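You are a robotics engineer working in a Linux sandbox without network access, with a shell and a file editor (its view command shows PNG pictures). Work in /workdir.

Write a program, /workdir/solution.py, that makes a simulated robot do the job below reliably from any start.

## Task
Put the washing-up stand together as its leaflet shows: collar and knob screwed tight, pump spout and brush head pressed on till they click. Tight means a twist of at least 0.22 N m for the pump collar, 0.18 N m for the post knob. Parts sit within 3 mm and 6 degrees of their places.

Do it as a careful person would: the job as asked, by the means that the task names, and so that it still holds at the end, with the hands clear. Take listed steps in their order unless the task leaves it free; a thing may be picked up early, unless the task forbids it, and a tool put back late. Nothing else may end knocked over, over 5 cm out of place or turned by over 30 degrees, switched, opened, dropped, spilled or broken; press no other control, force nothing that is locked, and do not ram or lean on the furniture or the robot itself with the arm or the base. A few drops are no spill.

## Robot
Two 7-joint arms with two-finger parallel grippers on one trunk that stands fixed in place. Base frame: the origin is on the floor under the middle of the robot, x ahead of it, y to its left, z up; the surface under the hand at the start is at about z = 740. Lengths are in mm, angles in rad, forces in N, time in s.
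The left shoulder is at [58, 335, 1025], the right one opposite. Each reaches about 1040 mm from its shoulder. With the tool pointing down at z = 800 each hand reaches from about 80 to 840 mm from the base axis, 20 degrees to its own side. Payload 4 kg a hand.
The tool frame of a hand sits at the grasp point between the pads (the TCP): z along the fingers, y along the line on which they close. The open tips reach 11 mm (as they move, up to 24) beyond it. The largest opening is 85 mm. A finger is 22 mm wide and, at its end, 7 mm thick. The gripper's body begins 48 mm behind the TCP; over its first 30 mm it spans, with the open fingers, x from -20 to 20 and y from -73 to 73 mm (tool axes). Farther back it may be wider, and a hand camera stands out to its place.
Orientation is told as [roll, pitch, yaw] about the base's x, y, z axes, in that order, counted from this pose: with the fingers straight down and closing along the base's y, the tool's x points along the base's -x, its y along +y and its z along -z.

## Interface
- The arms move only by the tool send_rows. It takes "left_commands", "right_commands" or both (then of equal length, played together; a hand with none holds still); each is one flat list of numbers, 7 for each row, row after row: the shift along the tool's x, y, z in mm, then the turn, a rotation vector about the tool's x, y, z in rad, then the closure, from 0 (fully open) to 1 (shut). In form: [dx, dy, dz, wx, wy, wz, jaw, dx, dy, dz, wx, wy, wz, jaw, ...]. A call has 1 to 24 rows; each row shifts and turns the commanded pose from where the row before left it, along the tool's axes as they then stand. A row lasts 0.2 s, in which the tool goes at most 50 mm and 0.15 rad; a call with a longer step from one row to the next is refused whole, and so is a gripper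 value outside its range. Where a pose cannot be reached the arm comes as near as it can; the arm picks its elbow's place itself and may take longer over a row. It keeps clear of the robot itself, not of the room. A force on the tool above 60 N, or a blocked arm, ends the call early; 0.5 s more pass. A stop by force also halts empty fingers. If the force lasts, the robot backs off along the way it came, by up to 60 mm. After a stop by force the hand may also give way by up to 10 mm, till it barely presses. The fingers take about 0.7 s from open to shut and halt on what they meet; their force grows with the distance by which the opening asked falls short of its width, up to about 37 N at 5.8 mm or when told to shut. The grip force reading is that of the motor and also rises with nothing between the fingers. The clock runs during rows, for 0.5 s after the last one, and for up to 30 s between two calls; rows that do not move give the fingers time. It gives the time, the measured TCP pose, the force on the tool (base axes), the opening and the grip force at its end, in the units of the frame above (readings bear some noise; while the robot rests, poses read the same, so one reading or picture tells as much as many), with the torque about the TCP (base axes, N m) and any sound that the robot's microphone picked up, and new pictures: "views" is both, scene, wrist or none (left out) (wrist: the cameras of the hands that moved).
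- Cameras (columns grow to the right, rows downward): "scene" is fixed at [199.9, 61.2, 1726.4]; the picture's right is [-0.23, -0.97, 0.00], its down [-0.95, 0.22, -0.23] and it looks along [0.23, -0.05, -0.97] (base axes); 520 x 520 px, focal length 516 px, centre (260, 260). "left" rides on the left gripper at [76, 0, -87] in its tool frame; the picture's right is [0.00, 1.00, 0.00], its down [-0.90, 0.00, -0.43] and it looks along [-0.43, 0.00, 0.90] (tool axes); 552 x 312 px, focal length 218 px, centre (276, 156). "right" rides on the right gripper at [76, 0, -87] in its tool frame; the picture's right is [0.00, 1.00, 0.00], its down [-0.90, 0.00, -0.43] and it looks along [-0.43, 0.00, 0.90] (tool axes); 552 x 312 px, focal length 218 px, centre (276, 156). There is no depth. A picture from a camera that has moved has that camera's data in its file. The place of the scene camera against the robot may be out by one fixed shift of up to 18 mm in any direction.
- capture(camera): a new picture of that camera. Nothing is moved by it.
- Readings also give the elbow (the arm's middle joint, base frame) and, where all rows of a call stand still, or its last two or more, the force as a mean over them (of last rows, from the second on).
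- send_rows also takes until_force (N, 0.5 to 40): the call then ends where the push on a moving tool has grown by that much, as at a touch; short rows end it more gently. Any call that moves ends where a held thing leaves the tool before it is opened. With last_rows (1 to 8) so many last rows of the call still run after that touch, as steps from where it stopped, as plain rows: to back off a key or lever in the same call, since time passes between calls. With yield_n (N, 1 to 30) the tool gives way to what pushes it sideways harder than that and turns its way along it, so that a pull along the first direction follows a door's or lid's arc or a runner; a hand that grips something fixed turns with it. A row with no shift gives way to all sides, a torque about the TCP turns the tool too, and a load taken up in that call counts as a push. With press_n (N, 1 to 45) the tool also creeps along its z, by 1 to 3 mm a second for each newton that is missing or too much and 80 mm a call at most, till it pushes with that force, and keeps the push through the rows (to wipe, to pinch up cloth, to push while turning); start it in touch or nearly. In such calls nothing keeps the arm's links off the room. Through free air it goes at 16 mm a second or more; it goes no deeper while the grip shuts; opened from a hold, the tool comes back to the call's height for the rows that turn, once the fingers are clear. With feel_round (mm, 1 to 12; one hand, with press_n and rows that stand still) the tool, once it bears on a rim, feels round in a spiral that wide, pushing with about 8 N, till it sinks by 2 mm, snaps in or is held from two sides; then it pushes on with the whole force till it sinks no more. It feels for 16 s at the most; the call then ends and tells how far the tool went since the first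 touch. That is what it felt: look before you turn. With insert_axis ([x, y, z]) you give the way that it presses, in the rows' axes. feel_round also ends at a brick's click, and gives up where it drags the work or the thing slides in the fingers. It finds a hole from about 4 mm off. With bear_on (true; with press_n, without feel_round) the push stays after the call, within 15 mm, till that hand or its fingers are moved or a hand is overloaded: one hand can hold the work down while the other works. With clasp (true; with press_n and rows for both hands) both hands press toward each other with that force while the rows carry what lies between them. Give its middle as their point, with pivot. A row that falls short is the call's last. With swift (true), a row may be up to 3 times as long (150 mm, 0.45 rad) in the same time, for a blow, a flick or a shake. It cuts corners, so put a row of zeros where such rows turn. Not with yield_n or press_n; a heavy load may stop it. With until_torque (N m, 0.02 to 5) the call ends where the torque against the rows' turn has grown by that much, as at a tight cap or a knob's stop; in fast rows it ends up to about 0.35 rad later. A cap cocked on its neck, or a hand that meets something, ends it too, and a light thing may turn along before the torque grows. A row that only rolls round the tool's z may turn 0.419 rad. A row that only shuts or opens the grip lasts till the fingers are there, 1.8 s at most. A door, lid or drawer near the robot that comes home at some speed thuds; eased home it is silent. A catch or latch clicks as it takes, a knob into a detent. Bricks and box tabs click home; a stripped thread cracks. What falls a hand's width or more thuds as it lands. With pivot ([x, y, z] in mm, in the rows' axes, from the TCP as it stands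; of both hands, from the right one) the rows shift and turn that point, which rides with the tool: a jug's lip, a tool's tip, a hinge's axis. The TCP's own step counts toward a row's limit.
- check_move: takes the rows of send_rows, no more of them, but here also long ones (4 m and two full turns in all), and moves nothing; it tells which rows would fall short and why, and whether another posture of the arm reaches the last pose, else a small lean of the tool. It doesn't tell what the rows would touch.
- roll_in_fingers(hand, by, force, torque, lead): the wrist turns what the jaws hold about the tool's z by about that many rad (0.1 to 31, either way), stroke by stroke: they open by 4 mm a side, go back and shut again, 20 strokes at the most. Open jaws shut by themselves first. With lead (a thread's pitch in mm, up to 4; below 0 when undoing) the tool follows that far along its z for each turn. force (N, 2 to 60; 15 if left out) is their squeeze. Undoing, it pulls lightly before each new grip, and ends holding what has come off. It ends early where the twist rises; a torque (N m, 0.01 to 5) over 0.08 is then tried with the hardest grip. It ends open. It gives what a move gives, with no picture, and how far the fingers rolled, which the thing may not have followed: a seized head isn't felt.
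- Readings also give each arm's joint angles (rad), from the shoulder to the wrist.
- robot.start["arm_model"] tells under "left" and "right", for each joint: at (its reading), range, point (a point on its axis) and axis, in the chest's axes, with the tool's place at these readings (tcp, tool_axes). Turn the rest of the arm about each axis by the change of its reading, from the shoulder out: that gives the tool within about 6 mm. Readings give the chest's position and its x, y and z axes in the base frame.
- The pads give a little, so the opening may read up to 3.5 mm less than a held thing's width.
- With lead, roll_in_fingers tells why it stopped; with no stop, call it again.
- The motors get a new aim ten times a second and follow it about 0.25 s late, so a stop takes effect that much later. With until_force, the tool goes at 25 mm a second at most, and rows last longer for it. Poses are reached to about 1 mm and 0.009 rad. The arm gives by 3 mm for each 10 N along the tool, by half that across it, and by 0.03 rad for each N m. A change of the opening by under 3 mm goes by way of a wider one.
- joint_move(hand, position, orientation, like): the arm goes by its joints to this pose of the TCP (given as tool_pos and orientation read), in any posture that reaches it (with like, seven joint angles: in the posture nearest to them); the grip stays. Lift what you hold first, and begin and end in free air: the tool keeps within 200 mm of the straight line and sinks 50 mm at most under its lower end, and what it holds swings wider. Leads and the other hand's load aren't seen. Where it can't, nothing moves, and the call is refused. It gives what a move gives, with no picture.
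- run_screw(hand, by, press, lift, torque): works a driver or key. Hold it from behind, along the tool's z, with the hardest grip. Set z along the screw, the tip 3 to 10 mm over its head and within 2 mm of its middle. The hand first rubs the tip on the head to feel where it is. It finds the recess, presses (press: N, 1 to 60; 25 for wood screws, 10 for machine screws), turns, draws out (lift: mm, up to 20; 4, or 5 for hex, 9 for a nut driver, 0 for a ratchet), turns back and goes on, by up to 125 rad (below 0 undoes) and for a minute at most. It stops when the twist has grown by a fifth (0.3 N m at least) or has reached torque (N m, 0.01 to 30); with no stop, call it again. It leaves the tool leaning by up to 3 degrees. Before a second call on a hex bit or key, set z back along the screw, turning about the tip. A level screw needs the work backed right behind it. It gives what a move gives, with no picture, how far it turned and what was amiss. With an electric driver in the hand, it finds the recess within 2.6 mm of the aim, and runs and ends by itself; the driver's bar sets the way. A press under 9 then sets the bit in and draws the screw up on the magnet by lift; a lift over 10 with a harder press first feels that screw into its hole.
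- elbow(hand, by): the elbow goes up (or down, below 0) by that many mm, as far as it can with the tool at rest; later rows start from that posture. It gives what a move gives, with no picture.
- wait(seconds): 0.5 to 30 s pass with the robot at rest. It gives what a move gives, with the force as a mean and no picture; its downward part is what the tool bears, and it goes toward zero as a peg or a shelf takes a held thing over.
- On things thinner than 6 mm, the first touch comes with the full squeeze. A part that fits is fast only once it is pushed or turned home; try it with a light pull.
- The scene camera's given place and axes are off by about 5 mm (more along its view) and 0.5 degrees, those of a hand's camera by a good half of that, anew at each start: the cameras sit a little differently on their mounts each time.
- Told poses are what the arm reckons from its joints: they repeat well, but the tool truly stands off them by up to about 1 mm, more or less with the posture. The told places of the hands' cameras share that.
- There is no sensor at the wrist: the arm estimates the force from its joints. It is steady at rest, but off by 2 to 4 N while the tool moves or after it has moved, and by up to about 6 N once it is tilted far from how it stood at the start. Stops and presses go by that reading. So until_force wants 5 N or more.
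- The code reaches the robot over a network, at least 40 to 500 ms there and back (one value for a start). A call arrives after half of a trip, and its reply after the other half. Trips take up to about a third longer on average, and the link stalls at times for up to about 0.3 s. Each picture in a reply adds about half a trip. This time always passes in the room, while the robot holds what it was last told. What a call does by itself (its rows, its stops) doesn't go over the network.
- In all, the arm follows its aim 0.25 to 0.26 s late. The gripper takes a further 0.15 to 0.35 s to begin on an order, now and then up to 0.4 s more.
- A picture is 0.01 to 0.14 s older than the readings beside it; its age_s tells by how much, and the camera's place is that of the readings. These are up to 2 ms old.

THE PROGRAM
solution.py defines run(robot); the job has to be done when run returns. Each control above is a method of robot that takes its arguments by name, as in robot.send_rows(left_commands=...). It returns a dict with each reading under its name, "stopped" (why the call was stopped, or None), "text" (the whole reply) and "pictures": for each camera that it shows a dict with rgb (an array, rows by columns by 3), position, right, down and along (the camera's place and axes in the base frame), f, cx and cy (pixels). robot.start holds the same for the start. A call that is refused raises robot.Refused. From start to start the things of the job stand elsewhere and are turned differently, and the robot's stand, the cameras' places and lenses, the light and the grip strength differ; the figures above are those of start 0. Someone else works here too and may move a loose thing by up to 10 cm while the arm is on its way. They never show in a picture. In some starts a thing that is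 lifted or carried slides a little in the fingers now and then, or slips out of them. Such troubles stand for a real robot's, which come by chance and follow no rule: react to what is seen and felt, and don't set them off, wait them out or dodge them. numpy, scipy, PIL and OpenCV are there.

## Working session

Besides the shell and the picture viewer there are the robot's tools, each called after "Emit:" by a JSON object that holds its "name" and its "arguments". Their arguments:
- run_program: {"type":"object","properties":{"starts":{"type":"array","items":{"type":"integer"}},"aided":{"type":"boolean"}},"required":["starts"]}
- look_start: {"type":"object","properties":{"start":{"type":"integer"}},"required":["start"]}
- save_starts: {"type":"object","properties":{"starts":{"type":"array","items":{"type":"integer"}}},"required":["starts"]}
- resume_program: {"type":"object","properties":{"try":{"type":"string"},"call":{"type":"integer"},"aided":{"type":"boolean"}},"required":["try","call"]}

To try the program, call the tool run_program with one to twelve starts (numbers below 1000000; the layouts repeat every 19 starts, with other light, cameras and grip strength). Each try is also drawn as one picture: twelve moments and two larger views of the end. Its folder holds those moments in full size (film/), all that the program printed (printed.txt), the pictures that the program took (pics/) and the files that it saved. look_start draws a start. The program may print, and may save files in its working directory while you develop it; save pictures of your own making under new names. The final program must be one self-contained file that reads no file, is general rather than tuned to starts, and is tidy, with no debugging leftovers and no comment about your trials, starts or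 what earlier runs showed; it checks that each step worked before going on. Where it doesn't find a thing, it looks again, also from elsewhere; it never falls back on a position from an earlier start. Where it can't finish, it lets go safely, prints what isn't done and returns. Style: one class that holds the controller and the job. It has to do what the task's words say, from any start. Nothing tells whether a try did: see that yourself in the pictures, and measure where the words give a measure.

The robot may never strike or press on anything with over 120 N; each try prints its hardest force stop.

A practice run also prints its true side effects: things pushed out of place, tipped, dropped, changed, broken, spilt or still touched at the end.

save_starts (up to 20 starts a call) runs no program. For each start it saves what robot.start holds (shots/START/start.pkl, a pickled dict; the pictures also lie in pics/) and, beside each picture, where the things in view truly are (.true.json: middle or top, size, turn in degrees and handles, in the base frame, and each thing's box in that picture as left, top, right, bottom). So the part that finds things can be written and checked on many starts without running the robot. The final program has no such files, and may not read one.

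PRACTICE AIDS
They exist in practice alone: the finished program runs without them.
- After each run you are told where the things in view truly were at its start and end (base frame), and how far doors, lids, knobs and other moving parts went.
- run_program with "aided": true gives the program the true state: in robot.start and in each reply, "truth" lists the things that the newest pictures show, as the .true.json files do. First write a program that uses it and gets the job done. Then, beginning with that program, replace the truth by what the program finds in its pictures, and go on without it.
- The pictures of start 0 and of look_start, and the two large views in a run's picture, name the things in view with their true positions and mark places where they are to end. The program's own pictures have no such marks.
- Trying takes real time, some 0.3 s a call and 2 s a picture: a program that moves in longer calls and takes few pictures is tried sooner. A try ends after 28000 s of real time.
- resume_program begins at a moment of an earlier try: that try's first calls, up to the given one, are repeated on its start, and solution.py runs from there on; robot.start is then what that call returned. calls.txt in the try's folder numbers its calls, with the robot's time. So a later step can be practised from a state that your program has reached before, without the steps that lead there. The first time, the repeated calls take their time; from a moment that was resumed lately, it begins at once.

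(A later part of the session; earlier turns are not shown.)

```bash
cd /workdir && cat src/d_arm.py src/e_control.py src/f_job.py
```

```text
# --------------------------------------------------------------------- arms

UPPER_ARM, FOREARM, WRIST_TO_TCP = 421.0, 314.5, 309.5


def tool_pose(xyz, yaw, tilt=0.0):
    """The tool with its closing line level, tilted about that line."""
    return pose(xyz, about_z(yaw) @ about_y(tilt) @ TOOL_DOWN)


def grasp_of(thing, spin, tilt, slide):
    """The tool's pose in the thing's frame, drawn back as far as the table demands."""
    height = thing.low + thing.bite * np.cos(tilt) + 11 * abs(np.sin(tilt))
    grasp = tool_pose(about_z(spin) @ (slide, 0, height), spin, tilt)
    grasp = grasp @ pose((0, 0, thing.bite - finger_tip(thing.width)))
    tool = thing.pose @ grasp
    lowest = tool[2, 3] + finger_tip(thing.width) * tool[2, 2] - 11.5 * abs(tool[2, 0])
    return grasp @ pose((0, 0, max(0, TABLE + 2.2 - lowest) / min(tool[2, 2], -0.5)))


def squared_up(thing, tool, grasp):
    """The thing's pose in the tool's frame once the pads have closed on it, and the point that they hold."""
    grip = inverse(tool) @ thing.pose
    side = grasp[:3, 1] if thing.flat else unit(grip[1, :3] * [1, 1, 0])
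    pivot = carry(grasp, (0, 0, finger_tip(thing.width) - thing.bite))
    step = np.r_[0, -carry(grip, pivot)[1], 0, np.cross(grip[:3, :3] @ side, (0, 1, 0))]
    return nudged(grip, step, pivot), pivot


def clear_of(thing, grip):
    """The step back along the tool that takes the fingers clear of a thing at grip."""
    return pose((0, 0, carry(grip, thing.cloud)[:, 2].min() - finger_tip(thing.width) - HOVER))


def hand_shape(gap):
    """Fingers, gripper body, camera and wrist in the tool's frame."""
    return finger_shape(gap) + [disc(53, -150, -81), disc(48, -360, -150),
                                box(56, 44, -132, -76, at=(80, 0)), box(50, 96, -205, -140, at=(58, 0))]


HAND_CLOUD = surface(hand_shape(85), 25)[0]


def posture(hand, tool):
    """The arm's build with the elbow on top.

    roll is the last joint's angle from the gap in its range, where the camera
    faces the shoulder; bend is the angle between forearm and tool.
    """
    span = tool[:3, 3] - WRIST_TO_TCP * tool[:3, 2] - hand.shoulder
    reach = np.linalg.norm(span)
    ahead = span / reach
    along = np.clip((reach ** 2 + UPPER_ARM ** 2 - FOREARM ** 2) / (2 * reach), 0, UPPER_ARM)
    elbow = along * ahead + np.sqrt(UPPER_ARM ** 2 - along ** 2) * unit(UP - ahead[2] * ahead)
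    forearm = unit(span - elbow) @ tool[:3, :3]
    return Record(reach=reach, heading=np.arctan2(span[1], span[0]), bend=np.arccos(forearm[2]),
                  roll=np.arctan2(-forearm[1], -forearm[0]) % (2 * np.pi), elbow=hand.shoulder + elbow)


def strain(hand, tool):
    """0 for an easy pose, 1 at the edge of what the arm can do."""
    arm = posture(hand, tool)
    return max(0, (arm.reach - 670) / 55, (290 - arm.reach) / 42, (arm.bend - 1.8) / 0.2,
               (0.45 - arm.bend) / 0.35, (abs(arm.roll - np.pi) - 135 * DEG) / (35 * DEG))


def reachable(hand, tool):
    arm = posture(hand, tool)
    return 246 < arm.reach < 726 and arm.bend < 2.03


def raised(hand, tool, height):
    """The pose lifted to that height, or as near to it as the arm reaches."""
    for lift in np.arange(height - tool[2, 3], 0, -5):
        if reachable(hand, shifted(tool, lift * UP)):
            return shifted(tool, lift * UP)
    return tool


def swing(hand, start, roll, goal, via=None):
    """Poses from start to goal that keep the last joint, now at roll, within its range."""
    a, b = start[:3, 3], goal[:3, 3]
    bulge = np.zeros(3) if via is None else np.array([*(via - (a + b)[:2] / 2), 0])
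    first, last = posture(hand, start), posture(hand, goal)
    veer, spin = last.heading - first.heading, last.roll - roll
    spin += wrap(yaw_of(goal) - yaw_of(start) - veer - spin)
    leans = [about_z(-yaw_of(end)) @ end[:3, :3] for end in (start, goal)]
    tip = turn_vector(leans[1] @ leans[0].T)
    count = 2 + int(max((np.linalg.norm(b - a) + 2 * np.linalg.norm(bulge)) / 25,
                        (abs(veer + spin) + np.linalg.norm(tip)) / 0.11))
    path = []
    for share in np.arange(1, count + 1) / count:
        share -= 0.25 * np.sin(2 * np.pi * share) / (2 * np.pi)
        rot = about_z(yaw_of(start) + share * (veer + spin)) @ turn(share * tip) @ leans[0]
        step = pose(a + share * (b - a) + np.sin(np.pi * share) * bulge, rot)
        off_course = posture(hand, step).heading - first.heading - share * veer
        path.append(pose(step[:3, 3], about_z(off_course) @ rot))
    return path


def rows_along(start, path, closure, step):
    """Rows for send_rows, none longer than step."""
    rows, here = [], start
    for goal in path:
        shift, spin = goal[:3, 3] - here[:3, 3], turn_vector(inverse(here) @ goal)
        count = max(1, int(np.ceil(max(np.linalg.norm(shift) / step, np.linalg.norm(spin) / 0.145))))
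        for k in range(count):
            axes = here[:3, :3] @ turn(spin * k / count)
            rows.append([*(shift @ axes / count), *(spin / count), closure])
        here = goal
    return rows


class StandAssembler:
    """The controller and the job. A step that cannot be finished raises RuntimeError."""

    def __init__(self, robot):
        self.robot = robot
        self.state = dict(robot.start)
        self.parts = make_parts()
        self.base = self.parts["base"]
        self.clicked = False  # whether a catch was last heard to take rather than to let go
        self.bare, self.foreign = np.zeros(AREA_CELLS, bool), np.zeros((0, 3))
        self.left = self.make_hand("left", 1, (420, 370, 1250))
        self.right = self.make_hand("right", -1, (380, -520, 1200))
        self.left_bound = max(self.tool(self.left)[1, 3], self.state["left_elbow"][1]) + 80

    def make_hand(self, name, side, rest):
        hand = Record(name=name, side=side, rest=tool_pose(rest, np.pi), closure=0.0, load=None, tare=0.0,
                      shoulder=np.add(self.state["chest position"], self.state["arm_model"][name]["point"][1]))
        hand.told_mount = inverse(self.tool(hand)) @ self.told_camera(self.state["pictures"][name])
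        hand.mount = hand.told_mount.copy()
        return hand

    # ------------------------------------------------------------ readings

    def call(self, control, **arguments):
        reply = getattr(self.robot, control)(**arguments)
        self.state.update(reply)
        heard = reply["text"].partition("heard:")[2].partition("\n")[0]
        snap, pop = max(heard.rfind("snap"), heard.rfind("click")), heard.rfind("pop")
        self.clicked = self.clicked if snap == pop else snap > pop
        return reply

    def tool(self, hand):
        rot = Rotation.from_euler("xyz", self.state[hand.name + "_orientation"]).as_matrix()
        return pose(self.state[hand.name + "_tool_pos"], rot @ TOOL_DOWN)

    def gap(self, hand):
        return float(np.clip(self.state[hand.name + "_finger_gap"], 0, 85))

    def roll(self, hand):
        return np.pi - hand.side * self.state[hand.name + "_joint angles"][6]

    def other(self, hand):
        return self.left if hand is self.right else self.right

    @staticmethod
    def told_camera(picture):
        axes = np.column_stack([picture["right"], picture["down"], picture["along"]])
        return pose(picture["position"], Rotation.from_matrix(axes).as_matrix())

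    def view(self, hand, picture):
        return make_view(picture, hand, self.tool(hand), self.gap(hand))

    def look(self, hand):
        self.call("wait", seconds=0.5)
        return self.view(hand, self.call("capture", camera=hand.name)["pictures"][hand.name])

    # -------------------------------------------------------------- motion

    def send(self, hand, rows, **options):
        """Plays the rows; raises LookupError if the load has left the fingers."""
        reply = self.call("send_rows", **{hand.name + "_commands": rows}, **options)
        if hand.load and reply["stopped"] and not options:
            self.call("wait", seconds=0.7)
        if hand.load and self.gap(hand) < 3:
            raise LookupError(self.unload(hand).name)
        return reply

    def unload(self, hand):
        thing = hand.load
        thing.pose, thing.pivot, thing.held, hand.load = self.tool(hand) @ thing.pose, np.zeros(3), False, None
        return thing

    def follow(self, hand, path, step=40, **options):
        """Moves along the poses; gives the last reply."""
        rows = rows_along(self.tool(hand), path, hand.closure, step)
        for chunk in np.array_split(np.array(rows), -(-len(rows) // 24)):
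            reply = self.send(hand, chunk.ravel().tolist(), **options)
            if reply["stopped"]:
                break
        return reply

    def shift(self, hand, by, step=20, **options):
        return self.follow(hand, [shifted(self.tool(hand), by)], step, **options)

    def press(self, hand, force, seconds, **options):
        """Pushes straight down with that force."""
        rows = [0, 0, 0, 0, 0, 0, hand.closure] * round(seconds / 0.2)
        down = -UP @ self.tool(hand)[:3, :3]
        return self.send(hand, rows, press_n=force + hand.tare, insert_axis=down.tolist(), **options)

    def ease_off(self, hand):
        """Takes the spring out of the arm after a push."""
        push = self.state[hand.name + "_force"][2] - hand.tare
        if push > 3:
            self.shift(hand, ARM_GIVE * (push - 2) * UP, 3)

    def set_gap(self, hand, gap):
        hand.closure = float(np.clip(1 - gap / 85, 0, 1))
        return self.follow(hand, [self.tool(hand)])

    def standing(self, but=()):
        names = [p.name for p in but]
        return [p for p in self.parts.values() if p.pose is not None and not p.held and p.name not in names]

    @staticmethod
    def loads(views):
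        hand = views[-1].hand
        return [hand.load] if hand.load and all(view.hand is hand for view in views) else []

    def obstacles(self, hand, but=()):
        other = self.other(hand)
        clouds = [carry(p.pose, p.cloud) for p in self.standing(but)]
        return np.concatenate(clouds + [self.foreign, carry(other.rest, HAND_CLOUD)])

    def clearance(self, tool, gap, obstacles, load=None, grip=None):
        """The least distance, up to 40, from the hand and its load to the obstacles."""
        least = 40.0
        for shape, frame in [(hand_shape(gap), tool)] + ([(load.shape, tool @ grip)] if load else []):
            solids = [s for s in shape if not s.hole]
            outline = carry(frame, corners(solids))
            least = min(least, self.left_bound + 20 - outline[:, 1].max())
            near = obstacles[obstacles[:, 2] > outline[:, 2].min() - least]
            near = near[np.all((near > outline.min(0) - least) & (near < outline.max(0) + least), axis=1)]
            if len(near):
                least = min(least, distance(solids, carry(inverse(frame), near)).min())
        return least

    def route(self, hand, start, roll, goal, gap, load=None, grip=None):
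        """A short clear way: up, across and down. None if there is none."""
        obstacles = self.obstacles(hand, [load] if load else [])
        a, b = start[:3, 3], goal[:3, 3]
        aside = unit(np.cross(UP, b - a + [1e-3, 0, 0]))[:2]
        vias = [(0, None), (300, hand.shoulder[:2] + [380, -130 * hand.side])]
        vias += [(40 + abs(d), (a + b)[:2] / 2 + d * aside) for d in (-140, -90, -45, 45, 90, 140)]
        lowest = TABLE + (170 if load is None and np.linalg.norm((b - a)[:2]) > 100 else 0)
        heights = np.arange(np.clip(max(a[2], b[2]), lowest, TABLE + 300), TABLE + 441, 20)
        ends = min(self.clearance(end, gap, obstacles, load, grip) for end in (start, goal))
        small = np.linalg.norm(b - a) < 100 and np.linalg.norm(turn_vector(inverse(start) @ goal)) < 0.3
        for margin in (min(20, ends - 1) if small else 20, min(8, ends - 1)):
            for _, height, via in sorted(((extra + 2 * z, z, via) for z in heights for extra, via in vias),
                                         key=lambda option: option[0]):
                lifted = [raised(hand, end, height) for end in (start, goal)]
                path = [lifted[0]] + swing(hand, lifted[0], roll, lifted[1], via)
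                if all(reachable(hand, step) for step in path[1:-1]) and all(
                        self.clearance(path[k], gap, obstacles, load, grip) >= margin
                        for k in np.argsort(np.arange(len(path)) * 0.382 % 1)):
                    return path + [goal]
        return None

    def travel(self, hand, goal):
        """Takes the hand to the goal round whatever stands between."""
        if goal is not hand.rest:
            self.park(self.other(hand))
        load = hand.load
        for _ in range(3):
            path = self.route(hand, self.tool(hand), self.roll(hand), goal, self.gap(hand),
                              load, load.pose if load else None)
            if path is None:
                raise RuntimeError(f"the {hand.name} hand finds no clear way")
            stopped = self.follow(hand, path)["stopped"]
            miss = inverse(self.tool(hand)) @ goal
            if not stopped and np.linalg.norm(miss[:3, 3]) < 6 and np.linalg.norm(turn_vector(miss)) < 3 * DEG:
                return self.raise_elbow(hand)
            self.shift(hand, 30 * UP)
            self.raise_elbow(hand)
        raise RuntimeError(f"the {hand.name} hand does not get there")

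    def raise_elbow(self, hand):
        """Brings a strayed elbow back on top, away from the room and the other arm."""
        stray = self.state[hand.name + "_elbow"] - posture(hand, self.tool(hand)).elbow
        if np.linalg.norm(stray) > 50:
            self.call("elbow", hand=hand.name, by=100)

    def park(self, hand):
        if np.linalg.norm(self.tool(hand)[:3, 3] - hand.rest[:3, 3]) > 20:
            self.travel(hand, hand.rest)

    # ------------------------------------------------------------- finding

    def sweep(self, hand, aside=0):
        """Pictures of the hand's half of the table from above everything on it."""
        views = []
        for x, y, yaw in ((430, 170, 270), (430, 170, 90), (400, 300, 180), (590, 300, 180),
                          (590, 90, 180), (400, 90, 180)):
            place = (x - aside, 40 + hand.side * (y + aside), TABLE + 305)
            self.travel(hand, tool_pose(place, hand.side * yaw * DEG))
            views.append(self.look(hand))
        return views

    def survey(self):
        """Finds everything, and learns from it how the cameras sit on the hands."""
        hands = (self.left, self.right)
        own = [[self.view(hand, self.robot.start["pictures"][hand.name])] for hand in hands]
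        for aside in (0, 60):
            for hand, views in zip(hands, own):
                views += self.sweep(hand, aside)
                hand.table_tone = table_tone(views)
            for thing in self.parts.values():
                thing.pose = None
            for least in (0.2, SEEN):
                if self.search(self.base, own[0] + own[1], least):
                    for hand, views in zip(hands, own):
                        hand.mount = hand.told_mount
                        fit([self.base], views, hand=hand)
            missing = [name for name in SEARCH_ORDER if not self.search(self.parts[name], own[0] + own[1])]
            if self.base.pose is not None and not set(missing) & set(STEPS):
                break
            own = [[], []]
        if self.base.pose is None:
            raise RuntimeError("the base is not to be seen")
        for hand, views in zip(hands, own):
            fit([copy(p) for p in self.standing() if p.name != "leaflet"], views, (), (3, 2, 2), hand)
        self.map_table(own[0] + own[1])

    def map_table(self, views):
        """Notes where the table is bare but for the parts, and takes all else for low things in the way."""
        parts, kit = (ndimage.binary_dilation(footprint(things), np.ones((3, 3)), 8)
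                      for things in ([p for p in self.standing() if p.width], self.standing()))
        self.bare = parts | (ndimage.median_filter(colour_map(views, "table", TABLE), 5) > 0.12)
        cells = 2 * np.argwhere((ndimage.binary_dilation(self.bare, iterations=8) & ~self.bare & ~kit)[::2, ::2])
        self.foreign = np.column_stack([AREA_CORNER + CELL * cells, np.full(len(cells), TABLE + 22)])
        self.left_bound = max(self.left_bound, max(p.pose[1, 3] for p in self.standing()) + 75)

    def guesses(self, thing, views):
        """Batches of poses to try, the likeliest kind first."""
        block = self.parts["block"]
        if thing.name in PACKED and block.pose is not None:
            yield [block.pose @ pose((side * 28, 0, PACKED[thing.name])) for side in (-1, 1)]
        for tilt in thing.rests:
            yaws = np.arange(-130, -50, 3) * DEG if thing.name == "leaflet" else None
            yield likely_poses(thing, resting(thing, tilt), views, 5, yaws)

    def packed(self, thing):
        block = self.parts["block"]
        return (thing.name in PACKED and block.pose is not None
                and distance(block.shape, carry(inverse(block.pose), thing.pose[:3, 3] + 10 * UP)) < 0)

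    def riders(self, thing):
        """What goes along when the thing is moved."""
        return [p for p in self.standing()
                if thing is self.base and p.fitted or thing.name == "block" and self.packed(p)]

    def search(self, thing, views, least=SEEN):
        """Seeks the thing anywhere in the pictures; tells whether it is there."""
        riders = [(p, inverse(thing.pose) @ p.pose) for p in self.riders(thing)]
        others = self.standing([thing] + [p for p, _ in riders])
        screens = others + [p for p, _ in riders] + self.loads(views)
        best, trial = Record(belief=least, pose=thing.pose), copy(thing)
        for batch in self.guesses(thing, views):
            for trial.pose in batch:
                if any(overlap(trial, o) for o in others if not (o.name == "block" and self.packed(trial))):
                    continue
                for rider, offset in riders:
                    rider.pose = trial.pose @ offset
                fit([trial], views, screens, (5, 3, 2) if thing.width else (9, 5, 3, 2))
                score = belief(trial, views, screens)
                if score > best.belief:
                    best = Record(belief=score, pose=trial.pose)
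            if best.belief > SURE:
                break
        thing.pose = best.pose
        for rider, offset in riders:
            rider.pose = thing.pose @ offset
        return best.belief > least

    def find_again(self, thing, hand):
        """Looks for a thing that has left its place: near that place first, then everywhere."""
        views = []
        for offset in ((-70, 0), (20, 70), (20, -70)):
            place = np.clip(thing.pose[:2, 3] + offset, (300, -330), (590, 330))
            tool = tool_pose((*place, TABLE + 280), np.pi)
            if strain(hand, tool) < 1:
                self.travel(hand, self.clear_above(hand, tool, tool))
                views.append(self.look(hand))
        for helper in (hand, self.other(hand), None):
            if views and self.search(thing, views, SEEN + (0.15 if helper else 0.05)):
                return
            if helper:
                views += self.sweep(helper)
        raise RuntimeError(f"the {thing.name} is not to be seen")

    def notice_changes(self, hand, views):
        """Seeks loose things that are plainly gone from their places; tells whether there were any."""
        screens = self.standing() + self.loads(views)
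        gone = []
        for thing in self.standing():
            if thing.name != "leaflet" and not (thing.fitted or self.packed(thing)):
                trial = copy(thing)
                whole = [view for view in views if np.mean(in_sight(
                    view, carry(thing.pose, thing.cloud), [o for o in screens if o is not thing])) > 0.7]
                fit([trial], whole, screens, (5, 3))
                if whole and belief(trial, whole, screens) < SEEN - 0.1:
                    gone.append(thing)
        for thing in gone:
            self.find_again(thing, hand)
        return bool(gone)

    def clear_above(self, hand, tool, otherwise=None):
        """The pose, raised till the hand and its load are clear, as long as that is within reach."""
        load, obstacles = hand.load, self.obstacles(hand)
        while strain(hand, tool) < 1:
            if self.clearance(tool, self.gap(hand), obstacles, load, load.pose if load else None) >= 12:
                return tool
            tool = shifted(tool, 10 * UP)
        return otherwise

    def calibrate(self, hand):
        """Refines the camera's place on the hand from close views of the base, taken from all round."""
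        for _ in range(3):
            views = []
            for along, swivel in ((-1, -1.7), (1, -0.6), (-1, 0.6), (1, 1.7)):
                spot = carry(self.base.pose, (30 * along, 0, 90))
                heading = posture(hand, tool_pose(spot, 0)).heading
                tool = self.clear_above(hand, tool_pose(spot, heading + np.pi + swivel))
                if tool is not None:
                    self.travel(hand, tool)
                    views.append(self.look(hand))
            trial, rough = copy(self.base), hand.mount
            fit([trial], views, self.standing(), (4, 3, 2, 2), hand)
            steady = all(edge_support(trial, [view], self.standing()) > 0.65 for view in views)
            if steady and len(views) >= 3:
                self.base.pose = trial.pose
                return
            hand.mount = rough
            if steady:
                return
            self.find_again(self.base, hand)
```

```bash
cd /workdir && cat src/g_grasp.py src/h_fit.py
```

```text
    # ------------------------------------------------------------ planning

    def home_of(self, thing):
        """The thing's place in the stand, upright."""
        home = self.parts[thing.on].pose @ thing.seat
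        return pose(home[:3, 3], about_z(yaw_of(self.base.pose)))

    def burden(self, hand, tool, gap, rise, obstacles):
        """How awkward it is to work at a pose and to come down to it; inf if it can't be done."""
        if abs(tool[2, 1]) > 0.14 or tool[2, 2] > -0.6:
            return np.inf
        effort = max(strain(hand, tool), strain(hand, shifted(tool, rise * UP)))
        if effort >= 1:
            return np.inf
        room = min(self.clearance(shifted(tool, height * UP), gap, obstacles)
                   for height in (0, rise / 2, rise, TABLE + 300 - tool[2, 3]))
        if room < 0.5 or carry(tool, corners(hand_shape(gap)))[:, 2].min() < TABLE + 1.5:
            return np.inf
        across = max(0, -hand.side * tool[1, 3] - 150)
        return 4 * effort ** 2 + 30 / (room + 2) + 0.25 * (posture(hand, tool).roll - np.pi) ** 2 + across / 80

    def plan(self, thing, goal, turns, tilts, rise):
        """The best hand and grip to bring the thing down by rise to the goal, with any one of the turns."""
        obstacles = {hand.name: self.obstacles(hand, [thing]) for hand in (self.left, self.right)}
        known, best, lift = {}, Record(cost=np.inf), self.rise(thing)

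        def burden(hand, tool, gap, height):
            key = (hand.name, gap, height, *tool.round(2).ravel())
            if key not in known:
                known[key] = self.burden(hand, tool, gap, height, obstacles[hand.name])
            return known[key]

        for tilt, slide, hand, spin in product(tilts, thing.slides, (self.left, self.right), thing.spins):
            oddness = 10 * abs(tilt) + abs(slide) / 12
            if oddness + 2 > best.cost:
                continue
            grasp = grasp_of(thing, spin, tilt, slide)
            start = thing.pose @ grasp
            cost, spare = min((oddness + burden(hand, start, thing.width + spare, lift) + 20 / spare, spare)
                              for spare in (OPEN_WIDE, OPEN_ENOUGH, OPEN_BARELY))
            for turned in turns if cost < best.cost else ():
                end = goal @ turned @ grasp
                total = (cost + burden(hand, end, thing.width + OPEN_ENOUGH, rise)
                         + 0.1 * abs(posture(hand, start).roll - posture(hand, end).roll))
                if total < best.cost:
                    best = Record(cost=total, hand=hand, grasp=grasp, opening=thing.width + spare,
                                  goal=goal, turned=turned)
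        return best if best.cost < np.inf else None

    def plan_home(self, thing):
        return self.plan(thing, self.home_of(thing), thing.turns, thing.tilts, thing.depth + HOVER)

    def free_spots(self, thing):
        """Places on the table with room for the thing, the roomiest first."""
        room = CELL * ndimage.distance_transform_edt(self.bare & ~footprint(self.standing([thing])))
        x, y = AREA_CORNER[:, None, None] + CELL * np.indices(AREA_CELLS)
        room *= (abs(x - 430) < 150) & (abs(y - 30) < 300)
        spots = []
        while len(spots) < 8 and room.max() > np.ptp(thing.cloud, axis=0).max() / 2 + 5:
            spots.append(np.array([x.flat[room.argmax()], y.flat[room.argmax()], TABLE]))
            room *= np.hypot(x - spots[-1][0], y - spots[-1][1]) > 70
        return spots

    def plan_detour(self, thing):
        """A way to set the thing down elsewhere, turned or stood up, so that it can be brought home from there."""
        tilts = np.radians([0, -20, 20, -42, 42, -60, 60, -75, 75, -90, 90])
        trial, options = copy(thing), []
        for spot, tilt in product(self.free_spots(thing), thing.rests):
            rest = resting(thing, tilt)
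            turns = [pose(rot=about_z(yaw)) @ rest for yaw in np.arange(12) * np.pi / 6]
            for choice in [[turned] for turned in turns] if tilt.any() else [turns]:
                trial.pose = pose(spot) @ choice[0]
                onward = self.plan_home(trial)
                there = onward and self.plan(thing, pose(spot), choice, tilts, HOVER)
                if there:
                    there.cost += onward.cost
                    options.append(there)
        return min(options, key=lambda option: option.cost, default=None)

    def rise(self, thing):
        """How far the thing is lifted to get it free."""
        if self.packed(thing):
            return 70 - PACKED[thing.name] + HOVER
        offset = thing.pose[:3, 3] - self.home_of(thing)[:3, 3]
        return HOVER + (max(0, thing.depth - offset[2]) if np.hypot(*offset[:2]) < 15 else 0)

    # -------------------------------------------------------------- taking

    def study(self, hand, hover):
        """Two pictures of what lies under the pose: one from straight above it, one from the pose."""
        views = []
        ahead, across = unit(hover[:3, 0] * [1, 1, 0]), hover[:3, 1]
        for offset in (-65 * ahead + 32 * across, -65 * ahead - 32 * across, 40 * across, -40 * across):
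            tool = self.clear_above(hand, shifted(hover, offset))
            if tool is not None and tool[2, 3] < hover[2, 3] + 45:
                self.travel(hand, tool)
                views.append(self.look(hand))
                break
        self.travel(hand, hover)
        return views + [self.look(hand)]

    def measure(self, thing, views, *slacks):
        """Refines the pose from close pictures; tells whether the thing is still there.

        Of several slacks, a later one counts only if it explains the pictures clearly better.
        """
        others, best = self.standing([thing]) + self.loads(views), Record(belief=SEEN, pose=None)
        shows_turn = thing.symmetry and not thing.flat if thing.held else thing.symmetry or lean_of(thing.pose) > 0.5
        for slack in slacks:
            found = refined(thing, views, others, slack * [1, 1, 1, 1, 1, bool(shows_turn)])
            if found.belief > best.belief + CLEARLY_BETTER:
                best = found
        if best.pose is None:
            return False
        for rider in self.riders(thing):
            rider.pose = best.pose @ inverse(thing.pose) @ rider.pose
        thing.pose = best.pose
        return True

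    def take(self, thing, plan):
        """Grips the thing and lifts it; tells whether that worked."""
        hand, grasp, opening = plan.hand, plan.grasp, plan.opening
        back = clear_of(thing, inverse(grasp))
        self.set_gap(hand, thing.width + OPEN_WIDE)
        views = self.study(hand, thing.pose @ grasp @ back)
        if self.notice_changes(hand, views):
            return False
        if not self.measure(thing, views, CLOSE_BY, *[LEANING] * bool(thing.pose[2, 3] > TABLE + 3)):
            raise LookupError(thing.name)
        tool, rise = thing.pose @ grasp, self.rise(thing)
        if opening < self.gap(hand) - 3:
            self.set_gap(hand, opening)
        if not self.follow(hand, [tool @ back, tool], 5, until_force=9)["stopped"]:
            self.set_gap(hand, 0)
            view, gripped = self.look(hand), copy(thing)
            gripped.held, (gripped.pose, gripped.pivot) = True, squared_up(thing, view.tool, grasp)
            if abs(self.gap(hand) - thing.width) < 4 and self.measure(gripped, [view], GRIPPED + thing.sway):
                thing.pose, thing.pivot, thing.held, hand.load = gripped.pose, gripped.pivot, True, thing
                self.shift(hand, rise * UP, 10)
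                return True
            self.set_gap(hand, opening)
        self.follow(hand, [tool @ back], 10)
        return False

    def check_grip(self, hand, views):
        """Measures anew how the load sits between the fingers."""
        self.measure(hand.load, views, GRIPPED + hand.load.sway, SLID)
        hand.tare = float(np.clip(self.state[hand.name + "_force"][2], -5, 5))

    def set_down(self, hand, place):
        """Puts the load on the table at that pose."""
        thing = hand.load
        self.travel(hand, shifted(place, HOVER * UP) @ inverse(thing.pose))
        self.check_grip(hand, [self.look(hand)])
        self.follow(hand, [shifted(place, 3 * UP) @ inverse(thing.pose)], 5, until_force=9)
        self.press(hand, 6, 1.2)
        self.release(hand)

    def release(self, hand):
        """Opens the fingers and draws them off the load."""
        if not hand.load.loose:
            self.ease_off(hand)
        back = clear_of(hand.load, hand.load.pose)
        self.set_gap(hand, self.unload(hand).width + OPEN_ENOUGH)
        self.follow(hand, [self.tool(hand) @ back], 12)
    # ------------------------------------------------------------- fitting

    def standing_proud(self, hand):
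        """How far the load stands above its place."""
        return (self.tool(hand) @ hand.load.pose)[2, 3] - self.home_of(hand.load)[2, 3]

    def aim(self, hand, turned, height):
        """The tool's pose that holds the load so high above its place."""
        return shifted(self.home_of(hand.load) @ turned, height * UP) @ inverse(hand.load.pose)

    def measure_place(self, thing, views):
        """Measures the stand, and the part of it that the thing goes on; tells whether they are there."""
        host = self.parts[thing.on]
        seen = self.measure(self.base, views, CLOSE_BY * [1, 1, 0, 1, 1, 1])
        return host is not self.base and self.measure(host, views, SEATED + host.sway) or seen

    def line_up(self, hand, turned):
        """Brings the load to just above the mouth of its place."""
        thing = hand.load
        for _ in range(4):
            views = self.study(hand, self.aim(hand, turned, thing.depth + HOVER))
            self.check_grip(hand, views)
            if self.notice_changes(hand, views):
                continue
            if not self.measure_place(thing, views):
                self.find_again(self.base, hand)
                continue
            for height in (8, 2.5):
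                self.follow(hand, [self.aim(hand, turned, thing.depth + height)], 6)
            return
        raise RuntimeError(f"the place for the {thing.name} is not to be made out")

    def sink(self, hand, till):
        """Lowers the load with a light push, feeling round where it catches; tells whether it got there."""
        catches = 0
        while catches < 2:
            before = self.standing_proud(hand)
            self.press(hand, LIGHT_PUSH, np.clip((before - till) / 7 + 1.2, 1.2, 3))
            if self.standing_proud(hand) > max(till, before - 6):
                before = self.standing_proud(hand)
                self.press(hand, LIGHT_PUSH, 1, feel_round=3)
                catches += 1 if self.standing_proud(hand) < before - 1.5 else 2
            if self.standing_proud(hand) <= till:
                return self.standing_proud(hand) > -4
        return False

    def seat(self, hand, turned):
        """Slides the load into its place as far as it goes with a light push."""
        thing = hand.load
        self.clicked = False
        for _ in range(4):
            self.line_up(hand, turned)
            if thing.depth > 50:
                self.follow(hand, [self.aim(hand, turned, 32)], 5, until_force=9)
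            if self.sink(hand, thing.loose + 2.5) or self.clicked:
                return
            self.ease_off(hand)
            self.shift(hand, (thing.depth + HOVER - self.standing_proud(hand)) * UP, 8)
        raise RuntimeError(f"the {thing.name} does not go into its place")

    def click(self, hand):
        """Presses the load on till it clicks: first in the grip, then with the finger tips on its top."""
        thing, grip = hand.load, hand.load.pose
        for force in (13, 17):
            if not self.clicked:
                self.press(hand, force, 1.6)
        self.release(hand)
        if not self.clicked:
            above = self.tool(hand)
            self.set_gap(hand, 0)
            self.follow(hand, [thing.pose @ inverse(grip)], 5, until_force=8)
            for force in (20, 30, 40):
                if not self.clicked:
                    self.press(hand, force, 1.4)
            self.follow(hand, [above], 10)
            self.set_gap(hand, 60)
        return self.clicked

    def wrist_room(self, hand, spot):
        """The widest span of the wrist's roll in which the hand, standing at the spot, is clear."""
        rolls = np.pi + STROKE * np.linspace(-0.5, 0.5, 13)
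        heading, obstacles = posture(hand, self.tool(hand)).heading, self.obstacles(hand)
        gap = hand.load.width + OPEN_WIDE
        spans, count = ndimage.label([self.clearance(tool_pose(spot, heading + roll), gap, obstacles) > 1
                                      for roll in rolls])
        free = rolls[spans == 1 + np.bincount(spans)[1:].argmax()] if count else []
        return (free[0], free[-1]) if len(free) > 2 else self.roll(hand) + np.array([-0.2, 0.2])

    def screw(self, hand):
        """Turns the load down its thread, stroke by stroke, till it has twice resisted more than its twist."""
        self.ease_off(hand)
        grip = hand.load.pose
        lowest = (self.home_of(hand.load) @ inverse(grip))[2, 3]
        axis = self.home_of(hand.load)[:2, 3]
        end, begin = self.wrist_room(hand, (*axis, lowest))
        thing, stops, rolled = self.unload(hand), 0, 0
        while stops < 2 and rolled < 4 * np.pi * thing.loose / thing.lead:
            stroke = float(np.clip(self.roll(hand) - end, 0.3, 0.8 if stops else STROKE))
            reply = self.call("roll_in_fingers", hand=hand.name, by=stroke, force=60, lead=thing.lead,
                              torque=thing.twist * (1.6 if stops else 1.35))
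            stops, rolled = stops + ("twist" in str(reply["stopped"])), rolled + stroke
            hand.closure = 1 - self.gap(hand) / 85
            spot = (*axis, max(lowest, self.tool(hand)[2, 3]))
            start = tool_pose(spot, posture(hand, tool_pose(spot, 0)).heading + begin)
            self.follow(hand, swing(hand, self.tool(hand), self.roll(hand), start))
        self.follow(hand, [self.tool(hand) @ clear_of(thing, grip)], 12)
        return stops > 0

    def in_place(self, thing, hand, turned):
        """Looks at the thing from two sides; tells whether it sits where it belongs."""
        thing.pose = self.home_of(thing) @ turned
        views = self.study(hand, self.tool(hand))
        self.measure_place(thing, views)
        thing.pose = self.home_of(thing) @ turned
        free = copy(thing)
        if not self.measure(free, views, SEATED + thing.sway, ANYHOW):
            raise LookupError(thing.name)
        offset, middle = inverse(thing.pose) @ free.pose, np.mean(bounds(thing.shape), axis=0)
        miss = np.linalg.norm((carry(offset, middle) - middle) * (1, 1, 0.6))  # height is felt better than seen
        askew = np.linalg.norm(turn_vector(offset)) if thing.symmetry else lean_of(offset)
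        if miss < NEAR_ENOUGH and askew < SQUARE_ENOUGH:
            self.measure(thing, views, SEATED + thing.sway)
            return True
        thing.pose = free.pose
        return False

    def fasten(self, hand):
        """Makes the seated load fast in the way that it needs, and lets go; tells whether it is fast."""
        if hand.load.twist:
            return self.screw(hand)
        if hand.load.loose:
            return self.click(hand)
        self.release(hand)
        return True

    # ----------------------------------------------------------------- job

    def mount(self, thing):
        """Fetches one part and fixes it in its place."""
        if thing.pose is None:
            raise RuntimeError(f"the {thing.name} is not to be seen")
        for _ in range(8):
            direct = self.plan_home(thing)
            plan = direct or self.plan_detour(thing)
            if plan is None:
                raise RuntimeError(f"neither hand can bring the {thing.name} to its place")
            hand = plan.hand
            try:
                if not self.take(thing, plan):
                    continue
                if not direct:
                    self.set_down(hand, plan.goal @ plan.turned)
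                    continue
                self.seat(hand, plan.turned)
                fast = self.fasten(hand)
                if self.in_place(thing, hand, plan.turned) and fast:
                    thing.fitted = True
                    return
                if thing.twist or thing.loose and fast:
                    raise RuntimeError(f"the {thing.name} is on, but not {'straight' if fast else 'tight'}")
            except LookupError:
                self.find_again(thing, hand)
        raise RuntimeError(f"the {thing.name} does not stay in its place")

    def withdraw(self, hand):
        """Puts down what the hand still holds and takes the hand clear."""
        thing = hand.load
        for spot in self.free_spots(thing) if thing else ():
            place = pose(spot, about_z(yaw_of(self.tool(hand) @ thing.pose))) @ resting(thing, np.zeros(3))
            with suppress(RuntimeError, LookupError):
                if hand.load and strain(hand, place @ inverse(thing.pose)) < 1:
                    self.set_down(hand, place)
        with suppress(RuntimeError, LookupError):
            self.park(hand)

    def run(self):
        try:
            self.survey()
            for hand in (self.right, self.left):
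                self.calibrate(hand)
            for name in STEPS:
                self.mount(self.parts[name])
            print("The stand is assembled.")
        except (RuntimeError, self.robot.Refused) as trouble:
            print(f"Stopped: {trouble}. Not done:", ", ".join(n for n in STEPS if not self.parts[n].fitted))
        for hand in (self.left, self.right):
            self.withdraw(hand)


def run(robot):
    StandAssembler(robot).run()
```

```bash
cd /workdir && cat dev/hooks.py dev/build.sh dev/x_a.py dev/plans.py dev/fake.py dev/off.py dev/zoom.py dev/ed.py dev/l.sh dev/show.py
```

```text
import pickle, time, traceback
np.set_printoptions(precision=2, suppress=True, linewidth=220)
_LOG = open('log.txt', 'w')
def log(*a):
    print(*a, file=_LOG, flush=True)
TN = {'base':'stand base','block':'packing block','leaflet':'stand leaflet','flask':'soap flask','grid':'sponge grid','pot':'brush pot','insert':'pump insert','handle':'brush handle','collar':'pump collar','spout':'pump spout','head':'brush head','post':'square post','bar':'cloth bar','knob':'post knob'}
class Dev(StandAssembler):
    nview = 0; ncall = 0
    def __init__(s, robot):
        s.T = {t['name']: t for t in robot.start.get('truth') or []}
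        super().__init__(robot)
    def call(s, control, **a):
        r = super().call(control, **a); s.ncall += 1
        for t in r.get('truth') or []: s.T[t['name']] = t
        h = a.get('hand') or ('left' if 'left_commands' in a else 'right' if 'right_commands' in a else None)
        extra = [l for l in r['text'].split('\n') if not l.startswith(('time_s', 'left_', 'right_', 'chest', 'left joints', 'right joints', 'taken', 'stops so far'))]
        if h and control != 'check_move':
            log(f"  #{s.ncall} {s.state['time_s']:.0f}s {control.replace('send_rows', '')} {h[0]}", *[(f'{len(v) // 7}r' if 'commands' in k else f'{k}={v}') for k, v in a.items() if k not in ('hand', 'insert_axis')], '|', *s.state[h + '_tool_pos'], '|', *(np.degrees(s.state[h + '_orientation']).round(1)), 'F', *np.round(s.state[h + '_force']).astype(int), 'Tz', s.state[h + '_torque'][2], 'g', s.state[h + '_finger_gap'], 'el', round(s.state[h + '_elbow'][1]), *[e.replace("the force on the tool changed by as much as was asked; the commanded pose now lies on the row's line, as far along as the tool got", 'TOUCH') for e in extra])
        elif extra: log(f'  #{s.ncall}', control, *extra)
        return r
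    def view(s, hand, picture):
        v = super().view(hand, picture); v.index = s.nview
        pickle.dump(dict(pic=picture, hand=hand.name, tool=v.tool, gap=s.gap(hand), mount=hand.mount, T=dict(s.T), ncall=s.ncall,
                         parts={n: (p.pose, p.held, p.fitted) for n, p in s.parts.items()}), open(f'v{s.nview:03d}.pkl', 'wb'))
        log(f'  view {s.nview} {hand.name}'); s.nview += 1
        return v
    def search(s, thing, views, *a):
        r = super().search(thing, views, *a)
        log('search', thing.name, r, *([round(belief(thing, views, s.standing()), 2), s.vs(thing)] if r else [])); return r
    def measure(s, thing, views, *a, **k):
        p0 = thing.pose; _FITS.clear(); r = super().measure(thing, views, *a, **k)
        log('measure', thing.name + '*' * thing.held, r, [v.index for v in views], *[f'{b:.2f}{(q @ [*thing.pivot, 1] - p0 @ [*thing.pivot, 1])[:3].round(1)}' for b, q in _FITS], s.vs(thing, views[-1].tool)); return r
    def vs(s, p, tool=None):
        if p.pose is None: return 'nowhere'
        if p.held and tool is None: tool = s.tool(s.left if s.left.load else s.right)
        q = tool @ p.pose if p.held else p.pose
        t = s.T.get(TN[p.name]); c = carry(q, np.mean(bounds(p.shape), 0))
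        return f"at {c.round(1)} y{yaw_of(q) / DEG:.1f} l{lean_of(q) / DEG:.1f}" + (f" | err {(c - t['centre']).round(1)} y{t['yaw']} l{t['tilt']}" if t else '')
    def checkpoint(s, name):
        hs = {h.name: {k: (v.name if k == 'load' and v else v) for k, v in vars(h).items()} for h in (s.left, s.right)}
        ps = {n: {k: v for k, v in vars(p).items() if k in ('pose', 'held', 'fitted', 'pivot')} for n, p in s.parts.items()}
        pickle.dump(dict(hands=hs, parts=ps, T=s.T, misc={k: v for k, v in vars(s).items() if k in ('left_bound', 'bare', 'foreign', 'clicked', 'ncall', 'nview')}), open(f'cp_{name}.pkl', 'wb'))
        log('== checkpoint', name, 'call', s.ncall, 't', s.state['time_s'])
    def restore(s, blob):
        import base64
        d = pickle.loads(base64.b64decode(blob)); vars(s).update(d['misc']); s.T = {**d['T'], **s.T}
        for n, v in d['parts'].items(): vars(s.parts[n]).update(v)
        for h in (s.left, s.right):
            d['hands'][h.name].pop('rest'); vars(h).update(d['hands'][h.name]); h.load = s.parts[h.load] if h.load else None
    def take(s, thing, r):
        log('take', thing.name, r.hand.name, round(float(r.cost), 1), 'tilt', round(float(180 - lean_of(r.grasp) / DEG)), 'spare', round(r.opening - thing.width), 'to', r.goal[:3, 3].round())
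        ok = super().take(thing, r)
        if not ok: log('TAKE FAILED', thing.name)
        else: log('held', thing.name, carry(thing.pose, thing.pivot), turn_vector(thing.pose @ r.grasp) / DEG, 'force', s.state[r.hand.name + '_gripper_force'])
        return ok
    def mount(s, thing):
        super().mount(thing); s.checkpoint(thing.name)
    def sink(s, hand, till):
        r = super().sink(hand, till)
        if not r: s.look(hand); log('SINK FAILED', hand.load.name, s.vs(hand.load))
        return r
    def press(s, hand, *a, **k):
        r = super().press(hand, *a, **k)
        if hand.load and hand.load.on: log('press', hand.load.name, np.round(a, 1), k, 'left', (s.tool(hand) @ hand.load.pose)[:3, 3] - s.home_of(hand.load)[:3, 3], 'F', r[hand.name + '_force'])
        return r
    def find_again(s, thing, hand):
        log('FIND AGAIN', thing.name, s.vs(thing)); return super().find_again(thing, hand)
    def calibrate(s, h):
        m = h.mount; super().calibrate(h); log('calib', h.name, h.mount[:3, 3] - m[:3, 3], turn_vector(inverse(m) @ h.mount) / DEG)
    def in_place(s, thing, hand, turned):
        r = super().in_place(thing, hand, turned); o = inverse(s.home_of(thing) @ turned) @ thing.pose
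        log('in_place' if r else 'NOT IN PLACE', thing.name, o[:3, 3].round(1), (turn_vector(o) / DEG).round(1)); return r
    def withdraw(s, hand):
        log('withdraw', hand.name); return super().withdraw(hand)
_FITS = []; _refined = refined; _print = print
def refined(*a):
    r = _refined(*a); _FITS.append((r.belief, r.pose)); return r
def print(*a, **k):
    _print(*a, **k)
    if not k: log('PRINT', *a)
def begin(robot):
    if STATE:
        r = robot.wait(seconds=0.5); st = pickle.loads(__import__('base64').b64decode(START))
        for k, v in {**st, **{k: v for k, v in r.items() if k != 'pictures'}}.items(): robot.start[k] = v
    s = Dev(robot)
    if STATE: s.restore(STATE); s.ncall += 1
    return s
#!/bin/bash
# build.sh [devfile [checkpoint.pkl]]
cd /workdir
if [ -n "$1" ]; then
python3 - "$2" > /tmp/state.py <<'P'
import sys,base64,pickle
f=sys.argv[1]
if f:
    st=pickle.load(open('/workdir/shots/0/start.pkl','rb'))
    st={'arm_model':st['arm_model'],'pictures':{k:{a:b for a,b in v.items() if a!='rgb'} for k,v in st['pictures'].items()}}
    print('STATE =',base64.b64encode(open(f,'rb').read())); print('START =',base64.b64encode(pickle.dumps(st)))
    print('resume at call',pickle.load(open(f,'rb'))['misc']['ncall'],file=sys.stderr)
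else: print('STATE = None')
P
cat $(LC_ALL=C ls src/*.py) dev/hooks.py /tmp/state.py $1 > solution.py; else cat $(LC_ALL=C ls src/*.py) > solution.py; fi
python3 -m py_compile solution.py && wc -l solution.py
def run(robot):
    try: Dev(robot).run()
    except Exception: log(traceback.format_exc()); print('EXC')
exec(open('/workdir/dev/off.py').read())
gt=load('/workdir/dev/gt.pkl'); st0=load('/workdir/shots/0/start.pkl')
def scene(st):
    s=StandAssembler(Record(start=st0)); vs,hands=load_views(SURVEYS[st])
    for h in hands.values(): h.mount=gt[st]['mounts'][h.name]; h.table_tone=table_tone([v for v in vs if v.hand is h])
    for n,p in gt[st]['poses'].items(): s.parts[n].pose=p
    s.parts['leaflet'].pose=s.parts['leaflet'].pose@pose((0,148.5,0))
    s.map_table(vs); return s
def dry(s,t,verbose=False):
    out=[]
    for k in range(3):
        d=s.plan_home(t); p=d or s.plan_detour(t)
        if not p: out.append('NONE'); break
        h=p.hand; g=inverse(p.grasp); a=t.pose@p.grasp; b=shifted(p.goal@p.turned@p.grasp,((t.depth if d else 0)+HOVER)*UP); hov=a@clear_of(t,g)
        r1=s.route(h,h.rest,posture(h,h.rest).roll,hov,p.opening); a2=shifted(a,s.rise(t)*UP); r2=s.route(h,a2,posture(h,a2).roll,b,t.width,t,g)
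        tilt=round(180-lean_of(p.grasp)/DEG); w=''
        if d and t.twist:
            h.load=t; t.held=True; s.tool=lambda hh: b; w=np.ptp(s.wrist_room(h,(p.goal@p.grasp)[:3,3])); w='' if w>2.39 else f' span{w:.1f}'; h.load=None; t.held=False
        if p.cost>9 or tilt or not d or not r1 or not r2 or w or verbose: out.append(f"{'' if d else 'detour'+str(p.goal[:2,3])}{h.name[0]}{p.cost:.0f}/{tilt}/{p.opening-t.width:.0f}/{np.hypot(*carry(p.grasp,(0,0,finger_tip(t.width)-t.bite))[:2]):.0f}{'' if r1 else ' NOROUTE1'}{'' if r2 else ' NOROUTE2'}{w}")
        t.pose=p.goal@p.turned
        if d: break
    return out
if __name__=='__main__':
  for st in map(int,sys.argv[1:]):
    s=scene(st); line=[]; t0=time.time()
    for n in STEPS:
        o=dry(s,s.parts[n]); s.parts[n].fitted=True
        if o: line.append(n+':'+','.join(o))
    print(st,round(time.time()-t0),*line,flush=True)
def fake(cp):
    st=load('/workdir/shots/0/start.pkl'); s=StandAssembler(Record(start=st)); d=load(cp); vars(s).update(d['misc']); s.T=d['T']
    for n,v in d['parts'].items(): vars(s.parts[n]).update(v)
    for h in (s.left,s.right): vars(h).update(d['hands'][h.name]); h.load=s.parts[h.load] if h.load else None
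    return s
import sys,glob,pickle,os,time
sys.path.insert(0,'/workdir/dev')
open('/tmp/_all.py','w').write(''.join(open(f).read() for f in sorted(glob.glob('/workdir/src/*.py')))); exec(compile(open('/tmp/_all.py').read(),'/tmp/_all.py','exec'))
from mont import load,mont,gam
from truth import truth
np.set_printoptions(precision=2, suppress=True, linewidth=220)
TN = {'base':'stand base','block':'packing block','leaflet':'stand leaflet','flask':'soap flask','grid':'sponge grid','pot':'brush pot','insert':'pump insert','handle':'brush handle','collar':'pump collar','spout':'pump spout','head':'brush head','post':'square post','bar':'cloth bar','knob':'post knob'}
SURVEYS={int(d.split('start')[1]):d for d in glob.glob('/workdir/runs/01[012]_start*')}
def load_views(d,idx=None,own_mount=False):
    hands={}; vs=[]
    fs=sorted(glob.glob(d+'/v*.pkl')) if idx is None else [f'{d}/v{i:03d}.pkl' for i in idx]
    for f in fs:
        r=load(f)
        h=Record(name=r['hand'],mount=r['mount'].copy()) if own_mount else hands.setdefault(r['hand'],Record(name=r['hand'],mount=r['mount'].copy()))
        v=make_view(r['pic'],h,r['tool'],r['gap']); v.rec=r; vs.append(v)
    return vs,hands
def true_pose(name,T,P):
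    t=T[TN[name]]; c=np.array(t.get('middle') or t.get('centre'),float); yaw=np.radians(t.get('turn',t.get('turned',t.get('yaw',0))))
    lo,hi=bounds(P[name].shape); R=about_z(yaw)
    if name=='spout': c=c+12*np.array([-np.sin(yaw),np.cos(yaw),0])
    return pose(c-R@[0,0,hi[2]/2],R)
def draw(v,things,others=(),s=2,g=0.8,crop=None):
    im=cv2.resize(gam(v.rgb,g),None,fx=s,fy=s,interpolation=cv2.INTER_CUBIC)
    for t in things:
        if t.pose is None: continue
        fr=place_in(t,v); eye=carry(inverse(fr),camera_of(v)[:3,3])
        m,_,_=visible_edges(t.shape,eye,2.5*max(np.linalg.norm(eye),60)/v.focal)
        if not len(m): continue
        w=carry(fr,m); w=w[in_sight(v,w,[o for o in others if o.name!=t.name])]
        for p in project(v,w)[0]: cv2.circle(im,tuple(int(x) for x in np.round(((p+.5)*s-.5)*16)),12,(255,0,0),-1,cv2.LINE_AA,4)
    if crop is not None: im=im[crop[1]*s:crop[3]*s,crop[0]*s:crop[2]*s]
    return im
exec(open('/workdir/dev/off.py').read())
# zoom.py run:name:idx,idx ... -> crops round the part, raw | overlay
ims=[]
S=int(os.environ.get('S',260))
for arg in sys.argv[1:]:
    run,name,idx=arg.split(':'); d=glob.glob('/workdir/runs/'+run+'*')[0]
    for i in eval('['+idx+']'):
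        v=load_views(d,[i],True)[0][0]; P=make_parts()
        for n,(po,held,_) in v.rec['parts'].items(): P[n].pose=po; P[n].held=held
        ps=[p for p in P.values() if p.pose is not None]; t=P[name]
        if os.environ.get('FIT'): t.slack=np.array([5,5,0.3,0,0,.1]); fit([t],[v],ps,(4,3,2))
        px=project(v,carry(place_in(t,v),t.cloud))[0]; px=np.clip(px,0,v.size); c=(px.min(0)+px.max(0))/2; h=(px.max(0)-px.min(0)).max()/2+8
        s=max(2,int(np.ceil(S/2/h)))
        for things in ([],[t]):
            im=draw(v,things,ps,s,g=float(os.environ.get('G',0.6))); im=cv2.getRectSubPix(im,(int(2*h*s),)*2,tuple(float(x) for x in c*s))
            ims.append(cv2.resize(im,(S,S),interpolation=cv2.INTER_AREA))
mont(ims,int(os.environ.get('C',6)),'/workdir/pics/m.png')
def sub(f,*pairs):
    f='/workdir/'+f; s=open(f).read()
    for a,b in pairs:
        if isinstance(a,tuple):
            assert s.count(a[0])==1,(f,a[0],s.count(a[0])); i=s.index(a[0]); j=s.index(a[1],i+1) if a[1] else len(s); s=s[:i]+b+s[j:]
        else:
            assert s.count(a)==1,(f,a,s.count(a)); s=s.replace(a,b)
    open(f,'w').write(s)
#!/bin/bash
# brief log: drop plain moves
grep -vE '^  view|el -?[0-9]+$' /workdir/runs/$1*/log.txt | cut -c1-${2:-330} | tr -s ' '
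exec(open('/workdir/dev/off.py').read())
# show.py run idx,idx,... [scale] [cols] [crop]
d=glob.glob('/workdir/runs/'+sys.argv[1]+'*')[0]; idx=eval('['+sys.argv[2]+']'); sc=int(sys.argv[3]) if len(sys.argv)>3 else 1
cols=int(sys.argv[4]) if len(sys.argv)>4 else 3; crop=eval(sys.argv[5]) if len(sys.argv)>5 else None
vs,_=load_views(d,idx,True); P=make_parts(); ims=[]
for v in vs:
    for n,(po,held,_) in v.rec['parts'].items(): P[n].pose=po; P[n].held=held
    ps=[p for p in P.values() if p.pose is not None]
    ims.append(draw(v,[] if os.environ.get('RAW') else ps,ps,sc,crop=crop))
mont(ims,cols,'/workdir/pics/m.png')
```

```bash
cd /workdir && nproc && for s in 38 41 44 45 46 47 49 50 51 52 53 56; do echo $s $(grep -m1 '^search flask' runs/019_start$s/log.txt); done; cat dev/det.py dev/par.sh
```

```text
2
38 search flask True 0.8 at [505.6 308.9 787. ] y79.3 l0.0 | err [-0.4 -0.1 -0. ] y169.0 l0
41 search flask True 0.47 at [640.4 152.3 787. ] y86.2 l0.0 | err [ 5.4 -2.7 0. ] y19.0 l0
44 search flask True 0.79 at [553. 338.7 787. ] y88.0 l0.0 | err [-0. -0.3 -0. ] y87.0 l0
45 search flask True 0.47 at [556.4 64. 787. ] y83.0 l0.0 | err [-6.6 1. -0. ] y-161.0 l0
46 search flask True 0.41 at [543.7 86. 787. ] y-1.2 l0.0 | err [-4.3 7. -0. ] y131.0 l0
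47 search flask True 0.81 at [322.1 260.5 787. ] y73.4 l0.0 | err [0.1 0.5 0. ] y-107.0 l0
49 search flask True 0.85 at [500.9 262.7 787. ] y76.5 l0.0 | err [-0.1 0.7 0. ] y-14.0 l0
50 search flask True 0.78 at [654.4 -3.6 787. ] y11.9 l0.0 | err [ 0.4 -1.6 0. ] y-78.0 l0
51 search flask True 0.45 at [575.8 350.2 787. ] y-1.4 l0.0 | err [ 8.8 1.2 -0. ] y-1.0 l0
52 search flask True 0.41 at [504.3 279.8 787. ] y81.2 l0.0 | err [-5.7 -2.2 -0. ] y105.0 l0
53 search flask True 0.85 at [530.5 344.2 787. ] y65.7 l0.0 | err [-0.5 0.2 0. ] y-114.0 l0
56 search flask True 0.41 at [543.8 82. 787. ] y5.2 l0.0 | err [-7.2 5. -0. ] y122.0 l0
exec(open('/workdir/dev/off.py').read())
G=pickle.load(open('/workdir/dev/gt.pkl','rb'))
ks=[int(a) for a in sys.argv[1:]] or sorted(SURVEYS)
for k in ks:
    vs,hands=load_views(SURVEYS[k]); P=make_parts(); t0=time.time()
    for h in hands.values(): h.table_tone=table_tone([v for v in vs if v.hand is h])
    line=[]
    for n in ['base','block','leaflet','flask','handle','pot','head','grid','bar','spout','knob','collar','insert']:
        p=P[n]; g=G[k]['poses'][n]
        if n=='leaflet': g=g@pose((0,148.5,0))
        if n=='insert' and g[2,2]>.5: continue
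        others=[o for o in P.values() if o.pose is not None and o is not p]
        rest=resting(p,{'leaflet':(63*DEG,0,0),'insert':(0,82*DEG,0)}.get(n,(0,0,0)))
        res=[]
        for c in likely_poses(p,rest,vs,8):
            p.pose=c
            if any((distance(o.shape,carry(inverse(o.pose)@c,p.cloud))<-2).mean()>.08 for o in others): continue
            fit([p],vs,others,reaches=(5,3,2))
            e=np.linalg.norm(p.pose[:3,3]-g[:3,3]); a=abs(wrap(yaw_of(p.pose)-yaw_of(g),p.symmetry))/DEG if p.symmetry else 0
            res.append((belief(p,vs,others),len(res),e,a,p.pose))
        good=[r for r in res if r[2]<5 and r[3]<8]; bad=[r for r in res if not(r[2]<5 and r[3]<8)]
        line.append(f"{n[:4]} "+(f"{good[0][1]}:{max(good)[0]:.2f}" if good else "MISS")+(f"/{max(bad)[0]:.2f}" if bad else ""))
        if not good and bad: line.append(str(np.array(max(bad)[2:4])))
        p.pose=max(good)[4] if good else g
        if n=='base':
            for h in hands.values(): fit([p],[v for v in vs if v.hand is h],hand=h)
        if n=='block':
            P['post'].pose=G[k]['poses']['post']
            if G[k]['poses']['insert'][2,2]>.5: P['insert'].pose=G[k]['poses']['insert']
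    print(k,f'{time.time()-t0:.0f}s',' '.join(line).replace('0.','.'),flush=True)
#!/bin/bash
cd /workdir; export OMP_NUM_THREADS=1
python3 $1 19 20 21 22 23 24 25 26 27 28 > /tmp/a.txt 2>&1 &
python3 $1 29 30 31 32 33 34 35 36 37 > /tmp/b.txt 2>&1; wait; cat /tmp/a.txt /tmp/b.txt
```

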